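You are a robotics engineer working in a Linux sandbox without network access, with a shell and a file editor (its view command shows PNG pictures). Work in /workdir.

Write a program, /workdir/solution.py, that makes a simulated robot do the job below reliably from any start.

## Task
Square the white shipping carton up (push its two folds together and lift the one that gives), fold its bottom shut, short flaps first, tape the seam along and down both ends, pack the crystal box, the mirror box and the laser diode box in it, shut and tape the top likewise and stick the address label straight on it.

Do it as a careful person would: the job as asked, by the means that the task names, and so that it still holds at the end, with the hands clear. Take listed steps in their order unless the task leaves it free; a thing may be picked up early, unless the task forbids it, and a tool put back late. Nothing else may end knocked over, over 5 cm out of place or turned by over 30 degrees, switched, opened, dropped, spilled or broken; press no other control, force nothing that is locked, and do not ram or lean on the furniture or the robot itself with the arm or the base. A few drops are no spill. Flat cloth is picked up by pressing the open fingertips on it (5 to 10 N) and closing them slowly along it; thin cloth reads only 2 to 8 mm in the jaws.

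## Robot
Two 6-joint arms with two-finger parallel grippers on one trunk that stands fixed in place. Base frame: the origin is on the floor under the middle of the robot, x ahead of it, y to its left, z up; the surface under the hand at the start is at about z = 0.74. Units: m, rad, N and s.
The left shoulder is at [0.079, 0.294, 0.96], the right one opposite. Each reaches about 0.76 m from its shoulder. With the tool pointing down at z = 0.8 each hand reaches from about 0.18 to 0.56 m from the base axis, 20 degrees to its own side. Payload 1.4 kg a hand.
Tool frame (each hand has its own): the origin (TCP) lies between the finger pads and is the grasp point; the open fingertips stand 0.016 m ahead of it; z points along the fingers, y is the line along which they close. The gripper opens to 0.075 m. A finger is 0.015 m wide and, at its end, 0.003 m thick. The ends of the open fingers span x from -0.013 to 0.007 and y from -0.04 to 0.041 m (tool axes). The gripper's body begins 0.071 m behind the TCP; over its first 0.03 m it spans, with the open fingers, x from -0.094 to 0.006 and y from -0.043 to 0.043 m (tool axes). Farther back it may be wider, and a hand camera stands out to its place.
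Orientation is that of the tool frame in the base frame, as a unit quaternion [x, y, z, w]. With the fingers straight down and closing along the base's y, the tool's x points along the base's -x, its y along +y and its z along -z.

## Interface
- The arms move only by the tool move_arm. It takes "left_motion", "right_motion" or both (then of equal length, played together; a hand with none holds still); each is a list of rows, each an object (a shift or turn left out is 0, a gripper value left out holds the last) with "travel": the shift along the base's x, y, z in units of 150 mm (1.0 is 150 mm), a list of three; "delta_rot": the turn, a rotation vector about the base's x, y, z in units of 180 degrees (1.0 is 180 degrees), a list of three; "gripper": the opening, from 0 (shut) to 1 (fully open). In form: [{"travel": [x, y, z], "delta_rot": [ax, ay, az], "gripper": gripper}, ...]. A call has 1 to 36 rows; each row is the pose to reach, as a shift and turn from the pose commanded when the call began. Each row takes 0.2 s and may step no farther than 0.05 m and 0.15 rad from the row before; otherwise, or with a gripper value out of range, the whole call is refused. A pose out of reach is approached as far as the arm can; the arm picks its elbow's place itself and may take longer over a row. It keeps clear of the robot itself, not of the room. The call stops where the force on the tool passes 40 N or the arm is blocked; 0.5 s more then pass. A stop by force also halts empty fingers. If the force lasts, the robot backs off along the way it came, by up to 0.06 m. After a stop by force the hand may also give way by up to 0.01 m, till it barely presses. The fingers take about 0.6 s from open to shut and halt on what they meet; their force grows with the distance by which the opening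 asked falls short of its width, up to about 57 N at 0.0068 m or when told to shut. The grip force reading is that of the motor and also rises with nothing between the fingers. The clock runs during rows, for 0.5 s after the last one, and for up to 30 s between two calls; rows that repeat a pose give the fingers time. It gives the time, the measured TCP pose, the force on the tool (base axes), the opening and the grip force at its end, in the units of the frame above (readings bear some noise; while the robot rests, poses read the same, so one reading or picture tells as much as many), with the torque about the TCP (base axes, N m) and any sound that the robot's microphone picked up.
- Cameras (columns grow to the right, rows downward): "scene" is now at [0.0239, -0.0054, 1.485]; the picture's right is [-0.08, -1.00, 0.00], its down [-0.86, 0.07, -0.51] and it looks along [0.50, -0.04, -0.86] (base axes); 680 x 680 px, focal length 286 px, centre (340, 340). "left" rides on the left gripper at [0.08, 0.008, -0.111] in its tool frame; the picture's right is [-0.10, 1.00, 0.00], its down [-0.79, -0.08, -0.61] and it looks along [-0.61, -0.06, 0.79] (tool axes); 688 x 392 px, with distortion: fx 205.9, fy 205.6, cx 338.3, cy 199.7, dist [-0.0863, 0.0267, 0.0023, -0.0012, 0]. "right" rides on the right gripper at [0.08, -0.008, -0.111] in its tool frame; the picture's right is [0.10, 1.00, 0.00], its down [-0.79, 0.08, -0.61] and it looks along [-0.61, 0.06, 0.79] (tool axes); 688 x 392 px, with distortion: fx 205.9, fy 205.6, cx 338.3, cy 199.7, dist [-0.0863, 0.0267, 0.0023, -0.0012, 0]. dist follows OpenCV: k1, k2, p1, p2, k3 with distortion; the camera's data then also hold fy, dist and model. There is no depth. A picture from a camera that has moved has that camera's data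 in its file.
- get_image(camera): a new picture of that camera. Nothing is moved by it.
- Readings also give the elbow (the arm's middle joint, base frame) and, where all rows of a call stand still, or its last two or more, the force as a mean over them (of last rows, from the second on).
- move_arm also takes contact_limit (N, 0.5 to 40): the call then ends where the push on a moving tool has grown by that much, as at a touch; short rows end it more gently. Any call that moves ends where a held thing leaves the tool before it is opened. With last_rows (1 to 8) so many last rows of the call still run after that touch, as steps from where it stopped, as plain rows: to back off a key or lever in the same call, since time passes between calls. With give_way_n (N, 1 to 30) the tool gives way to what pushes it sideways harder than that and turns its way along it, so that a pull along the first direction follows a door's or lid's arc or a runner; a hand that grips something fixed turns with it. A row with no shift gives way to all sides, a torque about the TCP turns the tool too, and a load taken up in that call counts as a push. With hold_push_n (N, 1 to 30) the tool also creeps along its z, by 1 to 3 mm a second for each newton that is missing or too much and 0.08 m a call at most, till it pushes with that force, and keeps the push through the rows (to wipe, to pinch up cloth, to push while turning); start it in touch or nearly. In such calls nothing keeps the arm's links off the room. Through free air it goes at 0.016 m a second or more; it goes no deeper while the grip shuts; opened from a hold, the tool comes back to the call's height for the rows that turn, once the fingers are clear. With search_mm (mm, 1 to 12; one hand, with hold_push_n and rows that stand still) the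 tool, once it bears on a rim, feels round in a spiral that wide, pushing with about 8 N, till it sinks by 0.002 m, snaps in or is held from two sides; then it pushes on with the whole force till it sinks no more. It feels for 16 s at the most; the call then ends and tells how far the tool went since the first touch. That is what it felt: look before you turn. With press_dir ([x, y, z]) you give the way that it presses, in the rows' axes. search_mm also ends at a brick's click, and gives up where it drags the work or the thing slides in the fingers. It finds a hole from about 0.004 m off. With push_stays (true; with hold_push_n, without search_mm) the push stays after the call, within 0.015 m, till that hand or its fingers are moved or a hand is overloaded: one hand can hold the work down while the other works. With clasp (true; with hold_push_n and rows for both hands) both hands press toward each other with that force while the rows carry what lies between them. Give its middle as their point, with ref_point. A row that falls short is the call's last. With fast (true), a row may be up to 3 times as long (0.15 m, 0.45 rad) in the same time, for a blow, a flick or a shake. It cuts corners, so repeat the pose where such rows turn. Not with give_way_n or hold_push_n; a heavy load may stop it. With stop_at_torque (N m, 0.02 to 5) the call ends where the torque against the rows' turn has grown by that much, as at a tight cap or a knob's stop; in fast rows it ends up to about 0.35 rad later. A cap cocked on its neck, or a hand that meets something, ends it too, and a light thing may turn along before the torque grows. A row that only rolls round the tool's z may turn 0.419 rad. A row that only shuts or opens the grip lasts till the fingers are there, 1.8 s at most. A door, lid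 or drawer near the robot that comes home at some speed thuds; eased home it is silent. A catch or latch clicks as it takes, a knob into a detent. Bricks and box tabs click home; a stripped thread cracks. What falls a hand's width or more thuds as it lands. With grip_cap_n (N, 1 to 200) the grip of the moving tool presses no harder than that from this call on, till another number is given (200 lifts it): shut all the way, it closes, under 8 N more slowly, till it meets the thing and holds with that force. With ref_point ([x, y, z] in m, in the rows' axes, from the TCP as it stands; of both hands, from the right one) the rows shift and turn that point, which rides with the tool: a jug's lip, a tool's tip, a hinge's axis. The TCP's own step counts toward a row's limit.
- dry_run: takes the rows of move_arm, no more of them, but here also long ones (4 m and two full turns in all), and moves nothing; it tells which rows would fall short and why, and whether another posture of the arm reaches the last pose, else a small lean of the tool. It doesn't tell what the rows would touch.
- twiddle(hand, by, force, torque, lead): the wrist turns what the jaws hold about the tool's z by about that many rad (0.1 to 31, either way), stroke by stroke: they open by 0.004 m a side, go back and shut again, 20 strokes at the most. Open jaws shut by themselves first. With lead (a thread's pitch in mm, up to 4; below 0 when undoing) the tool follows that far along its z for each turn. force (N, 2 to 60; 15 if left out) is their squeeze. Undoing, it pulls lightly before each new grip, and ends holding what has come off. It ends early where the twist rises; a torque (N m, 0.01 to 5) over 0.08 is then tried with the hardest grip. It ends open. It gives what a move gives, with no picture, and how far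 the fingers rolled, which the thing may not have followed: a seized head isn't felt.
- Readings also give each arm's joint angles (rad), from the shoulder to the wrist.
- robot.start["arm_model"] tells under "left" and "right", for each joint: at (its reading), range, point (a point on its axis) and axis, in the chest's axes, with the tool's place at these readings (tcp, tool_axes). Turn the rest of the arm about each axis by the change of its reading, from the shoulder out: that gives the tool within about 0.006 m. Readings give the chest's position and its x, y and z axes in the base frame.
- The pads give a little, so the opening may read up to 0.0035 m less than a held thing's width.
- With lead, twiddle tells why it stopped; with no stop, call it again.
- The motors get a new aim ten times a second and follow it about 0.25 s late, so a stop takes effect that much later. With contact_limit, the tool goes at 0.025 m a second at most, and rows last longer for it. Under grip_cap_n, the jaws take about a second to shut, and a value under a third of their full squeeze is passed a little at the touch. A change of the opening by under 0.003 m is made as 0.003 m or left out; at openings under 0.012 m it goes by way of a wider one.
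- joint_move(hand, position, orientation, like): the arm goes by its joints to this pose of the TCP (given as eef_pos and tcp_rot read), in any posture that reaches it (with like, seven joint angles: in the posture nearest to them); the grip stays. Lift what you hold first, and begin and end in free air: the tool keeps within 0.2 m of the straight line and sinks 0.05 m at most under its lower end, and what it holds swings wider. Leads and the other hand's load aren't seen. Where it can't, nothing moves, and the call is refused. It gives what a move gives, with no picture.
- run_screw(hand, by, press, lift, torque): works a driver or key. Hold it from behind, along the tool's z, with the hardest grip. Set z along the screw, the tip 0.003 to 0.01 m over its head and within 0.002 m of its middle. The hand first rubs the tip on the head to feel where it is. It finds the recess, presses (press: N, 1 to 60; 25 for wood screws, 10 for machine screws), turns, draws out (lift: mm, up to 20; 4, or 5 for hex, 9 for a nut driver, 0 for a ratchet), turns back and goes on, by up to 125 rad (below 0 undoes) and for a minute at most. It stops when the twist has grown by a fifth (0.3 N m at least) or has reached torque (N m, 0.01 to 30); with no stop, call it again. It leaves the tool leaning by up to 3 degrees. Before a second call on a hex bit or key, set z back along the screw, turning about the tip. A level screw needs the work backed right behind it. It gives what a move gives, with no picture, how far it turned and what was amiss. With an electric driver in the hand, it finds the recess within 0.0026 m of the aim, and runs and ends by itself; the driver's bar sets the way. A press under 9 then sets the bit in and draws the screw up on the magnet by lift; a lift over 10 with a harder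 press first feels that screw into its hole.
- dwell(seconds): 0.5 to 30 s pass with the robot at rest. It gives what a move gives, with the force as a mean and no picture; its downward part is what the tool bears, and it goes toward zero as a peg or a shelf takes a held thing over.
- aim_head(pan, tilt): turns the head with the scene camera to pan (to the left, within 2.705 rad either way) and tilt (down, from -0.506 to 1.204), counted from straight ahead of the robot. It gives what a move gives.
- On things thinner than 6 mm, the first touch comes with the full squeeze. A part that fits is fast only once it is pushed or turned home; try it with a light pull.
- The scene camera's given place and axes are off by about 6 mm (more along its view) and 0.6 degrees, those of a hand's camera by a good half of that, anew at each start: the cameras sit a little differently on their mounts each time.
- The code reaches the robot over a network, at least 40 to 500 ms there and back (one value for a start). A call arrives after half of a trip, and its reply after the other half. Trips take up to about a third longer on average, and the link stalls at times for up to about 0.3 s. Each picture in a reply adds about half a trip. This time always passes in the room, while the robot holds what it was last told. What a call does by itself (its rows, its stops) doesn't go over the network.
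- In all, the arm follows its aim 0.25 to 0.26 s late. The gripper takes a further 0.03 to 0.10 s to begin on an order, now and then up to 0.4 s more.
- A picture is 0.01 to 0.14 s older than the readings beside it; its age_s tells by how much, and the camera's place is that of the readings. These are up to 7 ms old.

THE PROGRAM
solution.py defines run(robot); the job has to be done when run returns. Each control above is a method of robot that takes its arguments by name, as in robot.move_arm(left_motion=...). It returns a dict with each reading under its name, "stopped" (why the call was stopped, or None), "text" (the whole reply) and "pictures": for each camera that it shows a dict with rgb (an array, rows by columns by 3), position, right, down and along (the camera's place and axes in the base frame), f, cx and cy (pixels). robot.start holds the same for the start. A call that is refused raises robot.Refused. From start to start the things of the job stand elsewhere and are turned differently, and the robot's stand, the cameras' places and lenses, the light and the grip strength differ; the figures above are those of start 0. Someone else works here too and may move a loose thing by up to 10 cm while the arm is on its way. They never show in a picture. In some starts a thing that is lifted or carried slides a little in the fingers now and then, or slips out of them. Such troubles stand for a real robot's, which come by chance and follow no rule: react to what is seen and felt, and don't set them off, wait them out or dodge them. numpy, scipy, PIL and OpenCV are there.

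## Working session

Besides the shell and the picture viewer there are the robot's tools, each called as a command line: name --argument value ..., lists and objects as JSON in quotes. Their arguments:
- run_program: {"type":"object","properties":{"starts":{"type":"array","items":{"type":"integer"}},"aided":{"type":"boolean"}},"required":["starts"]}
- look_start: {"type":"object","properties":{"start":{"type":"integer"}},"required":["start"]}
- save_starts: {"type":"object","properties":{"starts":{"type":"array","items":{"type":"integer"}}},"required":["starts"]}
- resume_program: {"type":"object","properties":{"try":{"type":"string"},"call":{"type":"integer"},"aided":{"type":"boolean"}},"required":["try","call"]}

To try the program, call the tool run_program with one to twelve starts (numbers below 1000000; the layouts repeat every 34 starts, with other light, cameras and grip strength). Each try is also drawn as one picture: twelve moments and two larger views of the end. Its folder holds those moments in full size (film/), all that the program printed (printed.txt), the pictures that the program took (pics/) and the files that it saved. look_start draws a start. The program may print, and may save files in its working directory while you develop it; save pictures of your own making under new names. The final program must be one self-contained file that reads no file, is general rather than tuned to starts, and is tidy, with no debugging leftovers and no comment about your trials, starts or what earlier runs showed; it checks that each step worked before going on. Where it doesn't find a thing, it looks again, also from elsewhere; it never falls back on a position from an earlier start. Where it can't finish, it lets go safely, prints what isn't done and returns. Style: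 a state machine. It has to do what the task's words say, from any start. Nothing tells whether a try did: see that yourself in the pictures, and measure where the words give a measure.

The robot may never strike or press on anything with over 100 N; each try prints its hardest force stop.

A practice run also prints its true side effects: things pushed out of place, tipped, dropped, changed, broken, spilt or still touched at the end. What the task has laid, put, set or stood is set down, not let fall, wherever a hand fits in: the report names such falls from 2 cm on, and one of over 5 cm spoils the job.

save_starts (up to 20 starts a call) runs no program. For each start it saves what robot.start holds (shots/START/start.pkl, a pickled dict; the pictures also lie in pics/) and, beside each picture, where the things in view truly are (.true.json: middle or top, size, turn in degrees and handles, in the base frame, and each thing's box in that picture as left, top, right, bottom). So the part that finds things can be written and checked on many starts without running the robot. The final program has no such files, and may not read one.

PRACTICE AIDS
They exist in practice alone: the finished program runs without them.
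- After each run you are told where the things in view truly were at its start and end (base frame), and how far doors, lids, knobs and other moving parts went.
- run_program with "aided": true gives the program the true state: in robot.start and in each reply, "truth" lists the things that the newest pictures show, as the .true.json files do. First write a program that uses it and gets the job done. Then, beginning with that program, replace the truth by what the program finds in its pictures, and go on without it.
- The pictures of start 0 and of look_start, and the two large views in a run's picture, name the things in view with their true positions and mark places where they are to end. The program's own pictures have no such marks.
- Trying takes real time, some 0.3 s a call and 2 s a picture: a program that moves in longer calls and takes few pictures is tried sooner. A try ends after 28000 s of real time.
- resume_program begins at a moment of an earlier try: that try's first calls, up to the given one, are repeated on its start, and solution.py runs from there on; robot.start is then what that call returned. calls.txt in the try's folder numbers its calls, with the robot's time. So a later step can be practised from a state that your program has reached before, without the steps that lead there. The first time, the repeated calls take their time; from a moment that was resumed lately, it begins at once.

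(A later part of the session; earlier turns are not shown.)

```bash
cd /workdir && ls && wc -l src/*.py && cat src/62_setup.py
```

```text
__pycache__
dev
pics
runs
shots
solution.py
src
start0
tab.py
   77 src/00_base.py
   63 src/10_kin.py
  191 src/20_arms.py
  213 src/30_view.py
  240 src/40_things.py
  101 src/50_hands.py
   81 src/60_job.py
  417 src/62_setup.py
  273 src/64_tape.py
   32 src/69_machine.py
 1688 total
def clasp(middle, hand, roll, off, force):
    """The pads' ends on an end wall, steep enough to grip, as the carton is rolled about its middle."""
    R, s, (slant, spin, corner) = middle.R @ rot(Y, roll), SIDE[hand], {'left': (50, 0, -.008), 'right': (67, 180, .007)}[hand]
    way = at(middle.p + R @ [-.04, s * (LONG + off), .004], R @ rot(Y, -slant) @ ori(-90 * s, 72, spin), .05, [corner, 0, .016])
    return pushing(hand, way, -s * force * R[:, 1])


def stands_at(thing, place, within):
    return thing.off(place) < within and abs(wrap(thing.yaw - place.yaw)) < within * 300


def in_carton(carton, x, y, z, pitch, slant):
    """The left fingertips in the open carton, with the hand lengthwise in it."""
    return at(carton(x, y, z), carton.R @ rot(Y, -slant) @ ori(-90, pitch))


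class Job(Handling):
    """The states of the job. Each looks, acts, checks its work and names the state that comes next."""

    def __init__(self, robot):
        super().__init__(robot)
        self.spot = Frame(.41, -.105, 0)
        self.carton = self.gun = self.gun_home = self.gun_place = self.held = self.label = None
        self.boxes, self.end, self.strips, self.opening = {}, 'bottom', 0, 90.

    # ------------------------------------------------------------ getting ready

    def survey(self):
        self.robot.aim_head(pan=-.2, tilt=1.1)
        self.home()
        self.eyes.true_scene()
        flat = self.search('flat carton', find_flat, 'right')
        self.gun_home = self.find_gun()
        self.label = self.search('address label', find_label, 'left')
        self.boxes = {name: self.find_box(name) for name in BOXES}
        things = [(FLAT[0], flat), (GUN[1], self.gun), (FEEDER[0], self.label)]
        things += [(box_parts(name)[0], box) for name, box in self.boxes.items()]
        for hand in HANDS:
            self.eyes.true_hand(hand, LOOKOUTS[hand], [Part(f(part.corners), part.inside, part.outside) for part, f in things])
            self.home(hand)
        if self.search('flat carton', find_flat, 'right').off(flat) > .004:
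            raise Failed('the carton was moved while the hands were trued on it')
        return self.make_room

    def find_box(self, name):
        return self.search(name, lambda view: find_box(view, name, self.gun), 'left')

    def box_grasp(self, name, pitch, alongs, solids=()):
        """A grasp across a box's width, at one of these distances behind its middle, with the left hand tipped along it by about pitch.

        Gives the grasp and how far it keeps the hand from the things around.
        """
        length, width, height = BOXES[name][1]
        box = self.boxes[name] = self.find_box(name)
        ways = [(box.R @ rot(Z, angle), along, *lean) for lean in sorted(np.ndindex(5, 5), key=lambda k: np.hypot(k[0] - 2, 1.5 * (k[1] - 2)))
                for along in alongs for angle in range(0, 360, 90 if length == width else 180)]
        grasps = [at(box(0, 0, height - BOX_DEPTH) - along * R[:, 0], R @ rot(X, 7 * (side - 2)) @ ori(0, pitch + 9 * (ahead - 2)))
                  for R, along, side, ahead in ways]
        solids = [*solids, (self.label, FEEDER_SHAPE)] + [(f, box_parts(n)[0].corners) for n, f in self.boxes.items() if n != name]
        path = self.arms.easiest('left', [[g, raised(g, .06)] for g in grasps], solids)
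        return path[0], clearance(path, solids)

    def take_box(self, name, grasp):
        return self.take('left', name, box_parts(name), self.boxes[name], grasp, BOXES[name][1][1], BOX_SQUEEZE)

    def in_the_way(self, points):
        """Which of the points lie where the carton or the left hand will be."""
        x, y, _ = self.spot.local(points).T
        return y < np.where(x < -.01, .235, .18)

    def make_room(self):
        """Sets aside, one by one, the boxes that stand where the carton will be worked on."""
        name = next((n for n, box in self.boxes.items() if self.in_the_way(box(box_parts(n)[0].corners)).any()), None)
        if name is None:
            return self.turn_gun
        self.set_aside(name)
        return self.make_room

    def set_aside(self, name, solids=()):
        """Moves a box to a free place within easy reach."""
        spare = BOXES[name][1][0] / 2 - .015
        grasp, _ = self.box_grasp(name, 8, (0, spare, -spare), solids)
        free = free_table(self.eyes.look(), [self.boxes[name](box_parts(name)[0].corners)])
        places = self.spot(np.array([[x, y, 0] for x in np.arange(-.17, .14, .01) for y in np.arange(.245, .52, .01)]))
        places = places[~self.in_the_way(places - self.spot.R @ [.055, .055, 0])]
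        reach = np.linalg.norm((places - shoulder('left'))[:, :2], axis=1)
        score = np.minimum(free(places), .075) - .05 * abs(reach - .33) - np.maximum(abs(reach - .33) - .1, 0)
        place, width = places[score.argmax()], BOXES[name][1][1]
        if free(place)[0] < .04:
            raise Failed(f'there is no free place for the {name}')
        box, grasp = self.take_box(name, grasp)
        target = Frame(*place[:2], box.yaw + heading(place - shoulder('left')) - heading(grasp[1][:, 1]) + 90)
        down, lift = moved(grasp, box, target), .055 if clearance(
            [(box.p + t * (place - box.p) + .07 * Z, grasp[1]) for t in np.linspace(0, 1, 6)], [(self.label, FEEDER_SHAPE)]) > .03 else .095
        self.arms.move(.025, left=[raised(grasp, lift)])
        self.arms.move(.025, by_joints=True, left=[raised(down, lift)])
        self.arms.move(.012, hold=1, left=[raised(down, -.002)])
        self.let_go('left', width)
        self.home('left')
        self.boxes[name] = self.find_box(name)

    def find_gun(self):
        for _ in range(3):
            self.gun, parts = self.search('tape gun', find_gun, 'right')
            if parts is GUN:
                return self.gun
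            self.turn_gun_over()
        raise Failed('the tape gun stays on its wrong side')

    def gun_places(self, angles, *movable):
        """Places for the gun beside the carton, each with how well its roll, its handle and its nose are on bare table."""
        free = free_table(self.eyes.look(), [self.gun(GUN_SHAPE), self.gun(GUN_SHAPE * [1, -1, 1]), *movable])
        places = [Frame(*self.spot(x, y)[:2], self.spot.yaw + angle) for angle in angles
                  for y in (-.36, -.35, -.37, -.34, -.33, -.32) for x in (-.01, .01, -.03, .03, .05, -.05)]
        return [(f, np.minimum(free(f([[.13, .029, 0], [0, 0, 0], [.25, 0, 0]])) / [.065, .03, .04], 1.)) for f in places]

    def turn_gun_over(self):
        """Lifts the fallen gun's handle in a light grip till the gun hangs from it, and lays it down on its other side."""
        arms, gun = self.arms, self.gun
        places = sorted(self.gun_places((-110, -130, -90, -150, -70, -170)), key=lambda place: -place[1].min())
        grasps = [(gun(-.02, 0, .027), ori(gun.yaw + angle, pitch)) for pitch in (0, 15, -15, 28, -28) for angle in (0, 180)]
        grasp = arms.easiest('right', [[g, raised(g, .08)] for g in grasps])[0]
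        facing = -np.sign(grasp[1][:, 1] @ gun.R[:, 1])
        path = arms.easiest('right', [[(f(.25 - .27 * sin(a), 0, z + .27 * cos(a)), ori(f.yaw + 90 * (1 - facing), facing * pitch))
                                       for a, z, pitch in ((35, .1, 20), (20, .06, 35), (20, .022, 35), (40, .022, 30), (60, .025, 25), (75, .027, 20), (90, .028, 15))]
                                      for f, room in places if room.min() > .9 * places[0][1].min()])
        _, grasp = self.take('right', 'tape gun', OVERTURNED_GUN, gun, grasp, HANDLE_WIDTH, 7)
        arms.move(.015, right=[raised(grasp, .08)])
        arms.move(.015, .08, by_joints=True, hold=2, right=path[:1])
        self.way_back['right'] = path[3:]
        arms.move(.012, .06, hold=1, right=path[1:])
        self.let_go('right', HANDLE_WIDTH)
        self.home('right')

    def take_gun(self, target, backward=False):
        """Grips the gun's handle, to lay it at the target later, with the hand camera toward its tail or, for taping, its head."""
        gun = self.find_gun()
        grasps = [(gun(HANDLE_GRASP), ori(gun.yaw + 180 * backward, pitch)) for pitch in ((-20,) if backward else (15, 8, 0, -8, 24))]
        grasp = self.arms.easiest('right', [[g, raised(g, .08), moved(g, gun, target)] for g in grasps])[0]
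        self.gun, grasp = self.take('right', 'tape gun', GUN, gun, grasp, HANDLE_WIDTH, 200)
        R = grasp[1].T @ self.gun.R
        self.held = -R @ HANDLE_GRASP, R
        return grasp

    def lay_gun(self, target):
        """Carries the gun to another place on the table."""
        arms, grasp = self.arms, self.take_gun(target)
        down = moved(grasp, self.gun, target)
        arms.move(.015, right=[self.bearing_gun(raised(grasp, .045))])
        arms.move(.02, .09, by_joints=True, right=[self.bearing_gun(raised(down, .045))])
        self.check_hold('right', 'tape gun', HANDLE_WIDTH)
        arms.move(.008, hold=1, right=[down])
        self.let_go('right', HANDLE_WIDTH)
        self.home('right')

    def park_gun(self):
        for _ in range(3):
            if stands_at(self.find_gun(), self.gun_place, .04):
                return
            self.lay_gun(self.gun_place)
        raise Failed('the tape gun does not lie where it was put')

    def turn_gun(self):
        """Lays the gun clear of the carton, turned so that the hand can take it the way it is held for taping."""
        places = self.gun_places((-110, -120, -100, -130), self.search('flat carton', find_flat, 'right')(FLAT[0].corners))
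        self.gun_place = max(places, key=lambda place: place[1][:2].min())[0]
        self.park_gun()
        return self.slide_flat

    def slide_flat(self):
        """Slides the flat carton under two fingertips to the spot, square to it."""
        arms, flat = self.arms, self.search('flat carton', find_flat, 'right')
        target = Frame(*self.spot(.005, .008 - FLAT_SHIFT)[:2], self.spot.yaw)
        angle = wrap(target.yaw - flat.yaw)
        if flat.off(target) < .013 and abs(angle) < 4.5:
            return self.square_up
        angle = 0 if abs(angle) > 35 and flat.off(target) > .04 else np.clip(angle, -55, 55)
        paths, across = {}, rot(Z, self.spot.yaw + 22 - angle / 2) @ Y
        across *= min(.15, (FLAT_HALF / (abs(across @ flat.R)[:2] + 1e-6)).min() - .025)
        for hand, s in SIDE.items():
            tips = [flat.p + t * (target.p - flat.p) + rot(Z, t * angle) @ across * s + (.009 - .003 * s) * Z for t in np.linspace(0, 1, 6)]
            paths[hand] = arms.easiest(hand, [[raised(at(tips[0], R), .08, 0.)] + [at(tip, R) for tip in tips]
                                              for R in (ori(-yaw * s, pitch) for yaw in (35, 55, 75) for pitch in (10, 17, 25, 35, 45))])
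        arms.move(by_joints=True, **{h: path[:1] for h, path in paths.items()})
        arms.move(.025, **{h: [raised(path[1], .015)] for h, path in paths.items()})
        arms.move(.008, **{h: [pushing(h, path[1], -4 * Z)] for h, path in paths.items()})
        arms.track(9., 2, .01, **{h: [(p + arms.pose(h)[0] - path[1][0], R) for p, R, _ in path[1:]] for h, path in paths.items()})
        arms.shift(.02, left=[.02 * Z, .08 * Z], right=[.02 * Z, .08 * Z])
        self.home()
        return self.slide_flat

    # ------------------------------------------------------------ setting the carton up

    def find_tube(self, or_flat=False):
        def find(view):
            tube = find_tube(view, self.spot, self.end == 'top')
            flat = find_flat(view) if or_flat and not tube else None
            return (Frame(*flat(0, FLAT_SHIFT)[:2], flat.yaw), 0) if flat else tube

        return self.search('lying carton', find, 'right')

    def find_carton(self, flaps):
        """The standing carton's frame at the height of its upper hinges."""
        loose = flaps.endswith('up') and self.end == 'bottom'
        self.carton, self.opening = self.search('carton', lambda view: find_carton(view, self.carton, RIM[self.end], flaps, loose), 'right')
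        return self.carton.raised(RIM[self.end])

    def stand(self, stage):
        return Frame(*self.spot(*STANDS[stage])[:2], self.spot.yaw)

    def carton_at(self, stage, flaps, within=.025):
        """Finds the standing carton, and brings it onto its stand with square corners if it is not so."""
        stand = self.stand(stage)
        for attempt in range(4):
            rim = self.find_carton(flaps)
            if stands_at(rim, stand, within * (1 + attempt / 2)) and 84 - attempt < self.opening < 96 + attempt:
                return rim
            (self.shove_carton if flaps == 'shut' else self.draw_carton)(rim, stand.raised(RIM[self.end]))
            self.home()
            self.carton = stand
        raise Failed('the carton does not come to its stand')

    def draw_carton(self, rim, target):
        """Pinches both long flaps and draws the carton along by them; a loose one is drawn past square, since it springs back."""
        apart, opening = np.clip(.03 + .0015 * (rim.yaw - target.yaw), .03, .085), 93 if self.end == 'bottom' else 90

        def pinches(frame, opening, x, z, pitch, grip):
            return {h: [(frame(x - s * WIDE * sin(opening), s * (WIDE * cos(opening) + apart), z), frame.R @ ori(0, pitch, 90 * s) @ rot(Y, -25), grip)]
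                    for h, s in SIDE.items()}

        arms = self.arms
        arms.move(by_joints=True, **pinches(rim, self.opening, -.008, .12, 18, .06))
        arms.move(.015, **pinches(rim, self.opening, -.005, .06, 11, .06))
        arms.move(hold=1, **pinches(rim, self.opening, -.005, .06, 11, .02))
        arms.move(hold=4, squeeze=20, **pinches(rim, self.opening, -.005, .06, 11, 0.))
        arms.move(.006, .04, hold=2, **pinches(target, opening, -.002, .06, 11, 0.))
        arms.move(hold=3, squeeze=200, **pinches(target, opening, -.002, .06, 11, .05))
        arms.move(.02, **pinches(target, opening, -.008, .12, 18, .05))

    def shove_carton(self, rim, target):
        """Slides the shut carton along between both hands."""
        def clasps(frame, *steps):
            return {h: [clasp(frame.raised(z), h, *step) for z, *step in steps] for h in HANDS}

        self.arms.move(by_joints=True, **clasps(rim, (.03, 20, .03, 0)))
        self.arms.move(.015, **clasps(rim, (-.03, 0, .018, 0), (-.03, 0, .005, 0)))
        for frame in (rim, target):
            self.arms.move(.006, .04, hold=1, **clasps(frame, (-.03, 0, 0, 7)))
        self.arms.move(.012, **clasps(target, (-.03, 0, .018, 0), (.03, 20, .03, 0)))

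    def square_up(self):
        """Pushes the folds together and lifts the right one, which gives; then swings one finger over the tube's top.

        As it opens, the tube is slid to the right, away from the feeder.
        """
        arms, (tube, start) = self.arms, self.find_tube(or_flat=True)

        def stop(z, force=0.):
            way = at(tube(-.033, LONG - .004, z), tube.R @ rot(X, -34) @ ori(0, 30), 0.)
            return pushing('left', way, tube.R @ [0, -force, -1])

        def lift(opening, inward, above, x=-.035, tilt=0, swing=-90):
            R = tube.R @ rot(Z, swing) @ rot(X, tilt) @ ori(0, np.interp(opening, (20, 60), (12, 0)))
            return at(on_fold(tube, opening, x, inward, above), R, OPEN, [.007, -OPEN / 2, .016])

        tube = Frame(*tube(0, .012)[:2], tube.yaw)
        arms.move(by_joints=True, left=[stop(.1)], right=[lift(start, -.03, .12)])
        arms.move(.018, left=[stop(.015)], right=[lift(start, -.027, .015)])
        arms.move(.006, hold=1, left=[stop(-.004)], right=[lift(start, -.027, -.003 - start * .0003)])
        if arms.miss('right') > .018:
            raise Failed('something is in the way beside the fold')
        floor = arms.pose('left')[0][2] - stop(0)[0][2]
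        for most in (17, 19.5):
            arms.move(.006, left=[stop(floor)], right=[lift(start, .018, -.002 - start * .0003)])
            for force, opening in () if start else ((6, 12), (most, 12), (7, 18)):
                arms.move(.01, hold=1, left=[stop(floor, .85 * force)], right=[pushing('right', lift(opening, 0, -.003), force * tube.R[:, 1])])
            arms.move(.008, left=[stop(floor, 2)], right=[lift(max(start, 35), .018, -.009), lift(max(start, 50), .015, -.012)])
            if (arms.goal['right'][0] - arms.pose('right')[0]) @ tube.R[:, 1] < .035:
                break
        else:
            arms.move(.01, left=[stop(floor)], right=[lift(start, .01, 0), lift(start, -.02, 0)])
            raise Failed('the fold did not give')
        step = np.clip(-.035 - self.spot.local(tube.p)[1], -.12, 0) / 3
        for opening, shift in ((56, 0), (66, step), (76, step), (86, step)):
            tube = Frame(*tube(0, shift)[:2], tube.yaw)
            arms.move(.008, left=[stop(floor + .013, 1.5)], right=[lift(opening, .015, -.002 - opening * .0002)])
        arms.move(.015, .1, right=[lift(85, .015, -.016, -.015, 27)] + [lift(87, .015, -.016, -.015, 27, a) for a in (-60, -30, 0)])
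        self.press_top(tube, 88, .07)
        arms.shift(.02, left=[[0, .015, .035], [-.02, .1, .15]])
        self.overfold(tube, .07)
        return self.check_square

    def press_top(self, tube, opening, inward):
        self.arms.move(.005, hold=1, right=[pushing('right', on_top(tube, opening, inward), tube.R @ [0, 2, -8], LEFT_TIP)])

    def overfold(self, tube, inward):
        """Drags the tube's top past square, since it springs back."""
        arms = self.arms
        arms.move(.008, hold=5, right=[pushing('right', on_top(tube, a, inward), tube.R @ [0, 3, -8], LEFT_TIP) for a in (100, 110, 120, 130, 136)])
        arms.rest(8)
        arms.move(.01, right=[raised(on_top(tube, a, inward), z) for a, z in ((130, .004), (120, .008), (110, .012), (102, .03))])
        arms.shift(right=[tube.R @ [-.03, -.1, .04]])
        self.home()

    def check_square(self):
        if is_flat(self.eyes.look(), self.spot):
            return self.slide_flat
        tube, opening = self.find_tube()
        if not 55 < opening < 88:
            return self.square_up if opening < 70 else self.stand_up
        self.arms.move(by_joints=True, right=[raised(on_top(tube, opening, .05), .06, OPEN)])
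        self.arms.move(.015, right=[raised(on_top(tube, opening, .05), .005)])
        self.press_top(tube, opening, .05)
        self.overfold(tube, .05)
        return self.check_square

    def stand_up(self):
        """Pinches the upper long flap on the near side and draws the lying carton up onto its far end."""
        arms, (tube, opening) = self.arms, self.find_tube()
        rim, place = RIM[self.end], self.stand('bottom' if self.end == 'bottom' else 'packing')
        hinge, pivot = tube(-WALL, -.15 * cos(opening), 2 * WIDE - .002), Frame(*tube(tube.local(place.p) * X)[:2], tube.yaw)
        lifts = [(pivot, -.06, max(.055, .2 - rim), 40), (pivot, -.02, .115, 15), (pivot, .045, .088, 14), (place, .066, .06, 12), (place, .066, .12, 22)]

        def path(lean):
            hold = lambda yaw, pitch: ori(yaw, pitch, -90) @ rot(Y, lean)
            return [(hinge + tube.R @ shift, hold(tube.yaw, 60), .06) for shift in ([-.11, -.06, .11], [-.105, 0, .03], [-.06, 0, .005], [-.045, 0, .026])] + [
                (frame(x, 0, rim + z), hold(frame.yaw, pitch)) for frame, x, z, pitch in lifts]

        ways = arms.easiest('right', [path(lean) for lean in (-20, -30, -10)])
        arms.move(by_joints=True, right=ways[:1])
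        arms.move(.02, right=ways[1:3])
        arms.move(.008, hold=3, squeeze=200, right=[(*ways[3][:2], 0.)])
        arms.move(.015, .06, right=ways[4:6])
        arms.move(.01, .06, right=ways[6:7])
        arms.move(.006, .06, right=ways[7:8])
        arms.fingers('right', .04)
        arms.move(.02, right=ways[8:])
        self.home('right')
        self.carton = place
        return self.check_standing

    def check_standing(self):
        view = self.eyes.look()
        if self.end == 'bottom' and is_flat(view, self.spot):
            return self.slide_flat
        if find_tube(view, self.spot, self.end == 'top'):
            return self.check_square if self.end == 'bottom' else self.stand_up
        return self.fold_short_flaps if self.end == 'bottom' else self.pack

    def bend(self, **paths):
        self.arms.move(.008, hold=2, **paths)
        if self.arms.miss(*paths) > .03:
            raise Failed('a flap does not go down')

    def fold_short_flaps(self):
        """Bends each short flap past level, since it springs back, while the other hand props the carton."""
        arms, rim = self.arms, self.carton_at(self.end, 'up')
        strokes = ((6, 1.8), (14, 3.8), (28, 4.4), (45, 4.4), (62, 4.4), (80, 4.4), (97, 4.4))
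        for hand, other in OTHER.items():
            arms.move(by_joints=True, **{hand: [backed(poke(rim, hand, 0, .012), .04, .044)], other: [prop(rim, other, .05)]})
            arms.move(.015, **{hand: [poke(rim, hand, 0, .004)], other: [prop(rim, other, .002)]})
            for angle, force in strokes:
                arms.move(.006, .06, hold=2 * (angle == 97), **{hand: [poke(rim, hand, angle, 0, force)],
                                             other: [prop(rim, other, 0, force * max(cos(angle + 6), 0))]})
            if arms.miss(hand) > .015 or arms.push(hand, TIP)[2] > -1.8:
                raise Failed('a short flap does not go down')
            arms.move(.015, **{hand: [raised(poke(rim, hand, 85), .01), raised(poke(rim, hand, 55), .045), poke(rim, hand, 20, .06)],
                               other: [prop(rim, other, .002), prop(rim, other, .01), prop(rim, other, .05)]})
        self.home()
        return self.fold_long_flaps

    def fold_long_flaps(self):
        """The right hand holds the short flaps down while the far long one is bent in, and that one while the near one is."""
        arms, rim = self.arms, self.carton_at(self.end, 'long ones up', .03)

        def keel(y, z):
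            return at(rim(-.03, y, z), rim.R @ ori(96, 47, 180), 0., [-.0535, 0, -.0275])

        def pinch(side, angle, grip=0., y=.088, off=0.):
            return over(rim, 'left', on_flap(side * X, angle, .056, off) + y * Y, 65 if side > 0 else 86, grip, side * angle)

        def take(side):
            arms.move(left=[pinch(side, 0, .05, .15)])
            arms.track(left=[pinch(side, 0, .05, .12), pinch(side, 0, .05)], again=1)
            arms.fingers('left', 0., 20)
            arms.track(left=[pinch(side, a) for a in (12, 24, 36, 48)])

        def tip(hand, angle, off=0.):
            return on_long_flap(rim, hand, angle, .035 * SIDE[hand], off)

        via = [(rim(-.02, -.14, .12), rim.R @ ori(70, 40), 0.), (rim(-.03, -.09, .125), rim.R @ ori(80, 47, 90))]
        arms.move(by_joints=True, left=[over(rim, 'left', (0, .11, .09), 35)], right=via[:1])
        arms.move(right=[via[1], keel(-.05, .1)])
        arms.track(left=[over(rim, 'left', (0, .07, z), 35) for z in (.04, .01, -.01)],
                   right=[keel(-.03, z) for z in (.08, .06, .04, .02)])
        arms.track(right=[keel(-.02, .005), keel(0, .003), keel(0, -.003)])
        arms.move(left=[over(rim, 'left', (0, .1, .05), 35), over(rim, 'left', (0, .15, .06), 50)])
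        take(1)
        arms.move(.008, left=[pushing('left', pinch(1, 54), -2.5 * Z)])
        arms.shift(.02, right=[rim.R @ [-.005, -.025, .045], rim.R @ [.005, -.06, .105]])
        arms.move(right=via[::-1] + [tip('right', 55, .04)])
        self.bend(left=[pushing('left', pinch(1, a), -3 * Z) for a in (66, 76)])
        arms.move(.01, right=[tip('right', 76, .008), pushing('right', tip('right', 76), -4.5 * Z)])
        arms.move(hold=3, left=[pinch(1, 74, .028, off=.007)])
        arms.move(.012, left=[pinch(1, 74, .028, .14, .008)])
        self.bend(right=[pushing('right', tip('right', a), -force * Z) for a, force in ((84, 6), (90, 9))])
        arms.move(left=[pinch(1, 35, .05, .16)])
        take(-1)
        arms.track(left=[pinch(-1, a) for a in (60, 72, 72, 56, 40)])
        arms.fingers('left', .04)
        arms.move(.015, left=[pinch(-1, 38, .04, .14)])
        arms.move(left=[over(rim, 'left', (-.05, .14, .08), 55), tip('left', 30, .015)])
        self.bend(left=[pushing('left', tip('left', a), rim.R @ flap_force(-X, a) * min(a / 40 - .8, 1)) for a in (45, 60, 75, 93)])
        arms.move(.02, **{h: [tip(h, 72), tip(h, 42, .015), over(rim, h, (-.02 * s, .13 * s, .085), 45, lean=15)] for h, s in SIDE.items()})
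        self.home()
        return self.tape
```

```bash
cd /workdir && cat src/00_base.py src/10_kin.py src/20_arms.py
```

```text
"""Sets up a shipping carton, packs three boxes in it, tapes it shut and labels it, with two arms.

Lengths are in metres and angles in degrees, except joint angles (rad). The carton's own frame has
x across the seam (away from the robot), y along the seam (to the left) and z up.
"""
import cv2
import numpy as np
from scipy.optimize import least_squares
from scipy.spatial.transform import Rotation

X, Y, Z = np.eye(3)
TABLE = .74


def unit(v):
    return np.asarray(v, float) / np.linalg.norm(v)


def cap(v, most):
    return v * min(1., most / max(np.linalg.norm(v), 1e-9))


def wrap(angle, period=360.):
    return (angle + period / 2) % period - period / 2


def sin(angle):
    return np.sin(np.radians(angle))


def cos(angle):
    return np.cos(np.radians(angle))


def turn(rotvec):
    return Rotation.from_rotvec(rotvec).as_matrix()


def rotvec(R):
    return Rotation.from_matrix(R).as_rotvec()


def rot(axis, angle):
    return turn(unit(axis) * np.radians(angle))


def heading(v):
    return np.degrees(np.arctan2(v[1], v[0]))


def ori(yaw=0., pitch=0., roll=0.):
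    """A tool orientation: the fingers point down, tipped by pitch toward the heading yaw, and rolled."""
    return rot(Z, yaw) @ rot(Y, 180 - pitch) @ rot(Z, roll)


class Frame:
    """A place on or over the table with a heading; calling it turns local coordinates into base ones."""

    def __init__(self, x, y, yaw, z=TABLE):
        self.p, self.yaw, self.R = np.array([x, y, z], float), float(yaw), rot(Z, yaw)

    def __call__(self, x, y=None, z=0.):
        return self.p + np.asarray(x if y is None else [x, y, z], float) @ self.R.T

    def local(self, points):
        return (np.asarray(points) - self.p) @ self.R

    def raised(self, height):
        return Frame(*self.p[:2], self.yaw, self.p[2] + height)

    def off(self, other):
        return np.linalg.norm((self.p - other.p)[:2])

    @property
    def pose(self):
        return np.array([self.p[0], self.p[1], self.yaw])


# ---------------------------------------------------------------- the arms' geometry

HANDS = ('left', 'right')
SIDE = {'left': 1., 'right': -1.}
OTHER = {'left': 'right', 'right': 'left'}
LIMITS = np.array([[-2.5, 2.5], [-1.536, 2.059], [.464, 3.054], [-1.536, 1.536], [-1.536, 1.536], [-2.059, 2.059]])
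STIFFNESS = np.array([80., 80., 80., 6.3, 6.3, 6.3])
UPPER_ARM, FOREARM, WRIST, ELBOW_SET = .264, .25224, .074, .24018
STRETCH = .513
WRIST_TO_TCP = np.array([.044, 0, .1662])
OPEN = .075
TIP = np.array([0, 0, .016])
MOST_ROWS = 36


def shoulder(hand):
    return np.array([.06, .3 * SIDE[hand], .96])


def joints(hand, p, R):
    """The six joint angles for a tool pose. Where it is too far, the elbow reads less than straight."""
    w = p - R @ WRIST_TO_TCP - shoulder(hand)
    swing = np.arctan2(w[1], w[0])
    c, s = np.cos(swing), np.sin(swing)
    A = np.array([[c, s, 0], [-s, c, 0], [0, 0, 1]]) @ R
    dip = np.arctan2(-A[2, 2], A[0, 2])
    u, v = np.hypot(w[0], w[1]) - .02 - WRIST * np.cos(dip), w[2] + WRIST * np.sin(dip)
    far = np.hypot(u, v)
    d = np.clip(far, .03, STRETCH)
    lift = np.pi / 2 - np.arctan2(v, u) - np.arccos((UPPER_ARM ** 2 + d * d - FOREARM ** 2) / (2 * UPPER_ARM * d))
    bend = np.pi - np.arccos((UPPER_ARM ** 2 + FOREARM ** 2 - d * d) / (2 * UPPER_ARM * FOREARM)) + ELBOW_SET
    under = np.array([-np.sin(dip), 0, -np.cos(dip)])
    return np.array([swing, lift, bend - 10 * max(far - STRETCH, 0), dip - lift - bend + np.pi / 2,
                     np.arcsin(np.clip(A[1, 2], -1, 1)), np.arctan2(-under @ A[:, 1], under @ A[:, 0])])


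def tool_pose(hand, q):
    """The tool pose at these joint angles."""
    swing, lift, bend, pitch, yaw, roll = q
    dip, fore = pitch + lift + bend - np.pi / 2, lift + bend - ELBOW_SET
    u = .02 + UPPER_ARM * np.sin(lift) + FOREARM * np.sin(fore) + WRIST * np.cos(dip)
    v = UPPER_ARM * np.cos(lift) + FOREARM * np.cos(fore) - WRIST * np.sin(dip)
    A = turn(swing * Z)
    R = A @ turn((np.pi / 2 + dip) * Y) @ turn(-yaw * X) @ turn(roll * Z)
    return shoulder(hand) + A @ [u, 0, v] + R @ WRIST_TO_TCP, R


def sag(hand, p, R, point, force):
    """How far the soft joints give at a pose under a force on a point of the tool."""
    q = joints(hand, p, R)
    p, R = tool_pose(hand, q)
    torque = np.zeros(6)
    for i, nudge in enumerate(1e-4 * np.eye(6)):
        p1, R1 = tool_pose(hand, q + nudge)
        torque[i] = (p1 + R1 @ R.T @ (point - p) - point) @ force / 1e-4
    return torque / STIFFNESS


def at(point, R, grip=None, local=TIP):
    """The waypoint that brings a point of the tool to a place."""
    return np.asarray(point, float) - R @ np.asarray(local, float), R, grip


def pushing(hand, way, force, local=TIP):
    """The waypoint with the added lead by which a point of the tool exerts a force there."""
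    p, R, grip, lead = *way, *(None, None, None, 0.)[len(way):]
    return p, R, grip, lead + sag(hand, p, R, p + R @ local, force)


class Failed(Exception):
    """A step did not work out."""


class Arms:
    """Moves the arms through waypoints (position, orientation, opening, lead); None keeps a value.

    Waypoints are true poses: error holds how far each arm's joints and foot are from their readings.
    The joints are soft, so each arm is aimed beyond its waypoint by a lead, which takes up loads.
    """

    def __init__(self, robot):
        self.robot, self.last = robot, robot.start
        self.error = {h: np.zeros(9) for h in HANDS}
        self.aim = {h: self.reading(h) for h in HANDS}
        self.goal = dict(self.aim)
        self.lead = {h: np.zeros(6) for h in HANDS}
        self.grip = {h: None for h in HANDS}
        self.heard, self.carrying = '', False

    def reading(self, hand):
        return np.array(self.last[hand + '_eef_pos']), Rotation.from_quat(self.last[hand + '_tcp_rot']).as_matrix()

    def pose(self, hand):
        p, R = tool_pose(hand, joints(hand, *self.reading(hand)) + self.error[hand][:6])
        return p + self.error[hand][6:], R

    def angles(self, hand, p, R, *_):
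        """What the joints read at a true pose."""
        return joints(hand, p - self.error[hand][6:], R) - self.error[hand][:6]

    def nearest(self, hand, p, R):
        """The joint angles for a pose. Where it is out of reach, the orientation gives way before the fingertips' place."""
        q, low, high = self.angles(hand, p, R), LIMITS[:, 0] + .03, LIMITS[:, 1] - .03

        def misses(q):
            place, axes = tool_pose(hand, q + self.error[hand][:6])
            return np.append(place + self.error[hand][6:] + axes @ TIP - p - R @ TIP, .04 * rotvec(axes @ R.T))

        inside = np.clip(q, low, high)
        return q if (q == inside).all() else least_squares(misses, inside, bounds=(low - .001, high + .001), max_nfev=12).x

    def margin(self, hand, path):
        """How far the joints stay from their limits (rad) and the hand from the body (dm); negative if the path is out of reach."""
        q = np.array([self.angles(hand, *way) for way in path])
        return min((q - LIMITS[:, 0]).min(), (LIMITS[:, 1] - q).min(), 10 * clearance(path, BODY))

    def easiest(self, hand, paths, solids=()):
        """The first of the paths that is easy to reach and clear of the solids, or else the one that comes nearest to that."""
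        ranked = sorted(paths, key=lambda path: -min(self.margin(hand, path) / .11, clearance(path, solids) / .008, 1.))
        if self.margin(hand, ranked[0]) < -.35:
            raise Failed(f'the {hand} hand cannot reach there')
        return next((path for path in ranked[:12] if self._passes_body(hand, path)), ranked[0])

    def _passes_body(self, hand, path):
        """Where a path comes near the robot's body, asks the robot whether there is room to spare."""
        if clearance(path, BODY) > .04:
            return True
        poses = [tool_pose(hand, self.nearest(hand, p - .005 * X - .003 * Z, R)) for p, R, *_ in sorted(path, key=lambda way: -way[0][2])]
        return not any('fall short' in key for key in self.robot.dry_run(**{hand + '_motion': [self._row(hand, *pose, OPEN) for pose in poses]}))

    def point(self, hand, local):
        p, R = self.pose(hand)
        return p + R @ local

    def miss(self, *hands):
        """How far the hands are, at most, from their last waypoints."""
        return max(np.linalg.norm(self.pose(h)[0] - self.goal[h][0]) for h in hands)

    def gap(self, hand):
        return self.last[hand + '_finger_gap']

    def push(self, hand, local=(0, 0, 0)):
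        """The force that a point of the tool exerts, judged by how far the joints stay behind their aim."""
        p, R = self.pose(hand)
        behind = joints(hand, *self.aim[hand]) - joints(hand, *self.reading(hand))
        per_newton = np.column_stack([sag(hand, p, R, p + R @ local, axis) for axis in (X, Y, Z)])
        weight = np.sqrt(STIFFNESS)
        return np.linalg.lstsq(per_newton * weight[:, None], behind * weight, rcond=None)[0]

    def rest(self, seconds):
        self.last = self.robot.dwell(seconds=seconds)

    def move(self, speed=.035, spin=.12, hold=0, by_joints=False, squeeze=None, **paths):
        """Plays the paths of one or both hands together, waypoint by waypoint. The speeds are per row of 0.2 s."""
        rows = {h: [] for h in paths}
        for i in range(max(map(len, paths.values()))):
            legs = {h: self._leg(h, path[min(i, len(path) - 1)], by_joints) for h, path in paths.items()}
            count = max(self._count(leg, speed, spin) for leg, _ in legs.values())
            for h, (leg, grip) in legs.items():
                rows[h] += [(*leg(k / count), grip) for k in range(1, count + 1)]
        for h in rows:
            rows[h] += [rows[h][-1]] * hold
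        self._send(rows, {} if squeeze is None else {'grip_cap_n': squeeze})

    def _leg(self, hand, way, by_joints):
        """The aim as a function of the progress toward a waypoint, and the opening to ask for on the way."""
        (p0, R0), lead0 = self.goal[hand], self.lead[hand]
        p, R, grip, lead = *way, *(None, None, None, np.zeros(6))[len(way):]
        p, R = p0 if p is None else np.asarray(p, float), R0 if R is None else R
        q0, q1, twist = self.nearest(hand, p0, R0), self.nearest(hand, p, R), rotvec(R @ R0.T)

        def leg(t):
            q = q0 + t * (q1 - q0) if by_joints else self.nearest(hand, p0 + t * (p - p0), turn(t * twist) @ R0)
            return tool_pose(hand, np.clip(q + lead0 + t * (lead - lead0), LIMITS[:, 0] + .015, LIMITS[:, 1] - .015))

        self.goal[hand], self.lead[hand] = (p, R), lead
        self.grip[hand] = self.grip[hand] if grip is None else grip
        return leg, self.grip[hand]

    @staticmethod
    def _count(leg, speed, spin):
        poses = [leg(t) for t in np.linspace(0, 1, 7)]
        return int(1 + sum(max(np.linalg.norm(b[0] - a[0]) / speed, np.linalg.norm(rotvec(b[1] @ a[1].T)) / spin)
                           for a, b in zip(poses, poses[1:])))

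    def _row(self, hand, p, R, grip):
        row = {'travel': ((p - self.aim[hand][0]) / .15).tolist(), 'delta_rot': (rotvec(R @ self.aim[hand][1].T) / np.pi).tolist()}
        return row if grip is None else {**row, 'gripper': grip / OPEN}

    def _send(self, rows, options):
        """Sends the rows in as many calls as it takes, with steps put in where one would be too long."""
        rows, interrupted = list(zip(*([(h, *row) for row in hand_rows] for h, hand_rows in rows.items()))), 0
        self.heard = ''
        while rows:
            now, call, sent = dict(self.aim), {}, 0
            for _ in range(MOST_ROWS):
                if sent == len(rows):
                    break
                steps = [(p - now[h][0], rotvec(R @ now[h][1].T)) for h, p, R, _ in rows[sent]]
                parts = int(1 + max(max(np.linalg.norm(s) / .049, np.linalg.norm(t) / .147) for s, t in steps))
                for (h, _, _, grip), (shift, twist) in zip(rows[sent], steps):
                    now[h] = now[h][0] + shift / parts, turn(twist / parts) @ now[h][1]
                    call.setdefault(h + '_motion', []).append(self._row(h, *now[h], grip))
                sent += parts == 1
            self.last = self.robot.move_arm(**call, **options)
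            self.heard += str(self.last.get('heard', ''))
            stop = self.last['stopped'] or ' '.join(k for k in self.last if 'out of reach' in k)
            if not stop:
                self.aim, rows = now, rows[sent:]
                continue
            still = tuple((h, *self.aim[h], None) for h in HANDS if h + '_motion' not in call)
            self.aim = {h: self.reading(h) for h in HANDS}
            if 'held thing' not in stop or self.carrying or interrupted == 2:
                self.slacken(*HANDS)
                raise Failed(f'the arm was stopped ({stop})')
            reached = min(range(sent or 1), key=lambda i: sum(np.linalg.norm(p - self.aim[h][0]) for h, p, _, _ in rows[i]))
            rows, interrupted = [row + still for row in rows[reached:]], interrupted + 1

    def slacken(self, *hands):
        """Takes where the hands are as their waypoints, so that the next move eases off from there."""
        for h in hands:
            self.goal[h] = self.pose(h)
            self.lead[h] = joints(h, *self.aim[h]) - joints(h, *self.reading(h))

    def track(self, most=12., again=0, speed=.015, spin=.08, **paths):
        """Follows the paths against resistance, adding to the lead what each waypoint is missed by.

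        No hand is led to push with more than about `most` newtons.
        """
        for i in range(max(map(len, paths.values())) + again):
            lead = {}
            for h in paths:
                lead[h] = self.lead[h]
                if i:
                    lead[h] = lead[h] + .8 * (self.nearest(h, *self.goal[h]) - joints(h, *self.reading(h)))
                    lead[h] = np.clip(lead[h] * min(1., most / max(np.linalg.norm(self.push(h)), 1e-6)), -.3, .3)
            self.move(speed, spin, **{h: [(*path[min(i, len(path) - 1)], None)[:3] + (lead[h],)] for h, path in paths.items()})

    def shift(self, speed=.03, **shifts):
        """Moves hands from where they are by the given shifts, one after the other, and drops their leads."""
        self.slacken(*shifts)
        self.move(speed, **{h: [(self.goal[h][0] + s,) for s in np.reshape(shift, (-1, 3))] for h, shift in shifts.items()})

    def fingers(self, hand, grip, squeeze=None):
        self.move(hold=2, squeeze=squeeze, **{hand: [(None, None, grip, self.lead[hand])]})

    def resync(self, *hands, within=.008):
        """At rest in free air the hands are aimed just their leads beyond where they are; this clears what a stop has left over."""
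        for h in hands:
            p, R = tool_pose(h, joints(h, *self.reading(h)) + self.lead[h])
            if np.linalg.norm(p - self.aim[h][0]) > within or np.linalg.norm(rotvec(R @ self.aim[h][1].T)) > 4.5 * within:
                self.aim[h] = p, R
                self.slacken(h)
```

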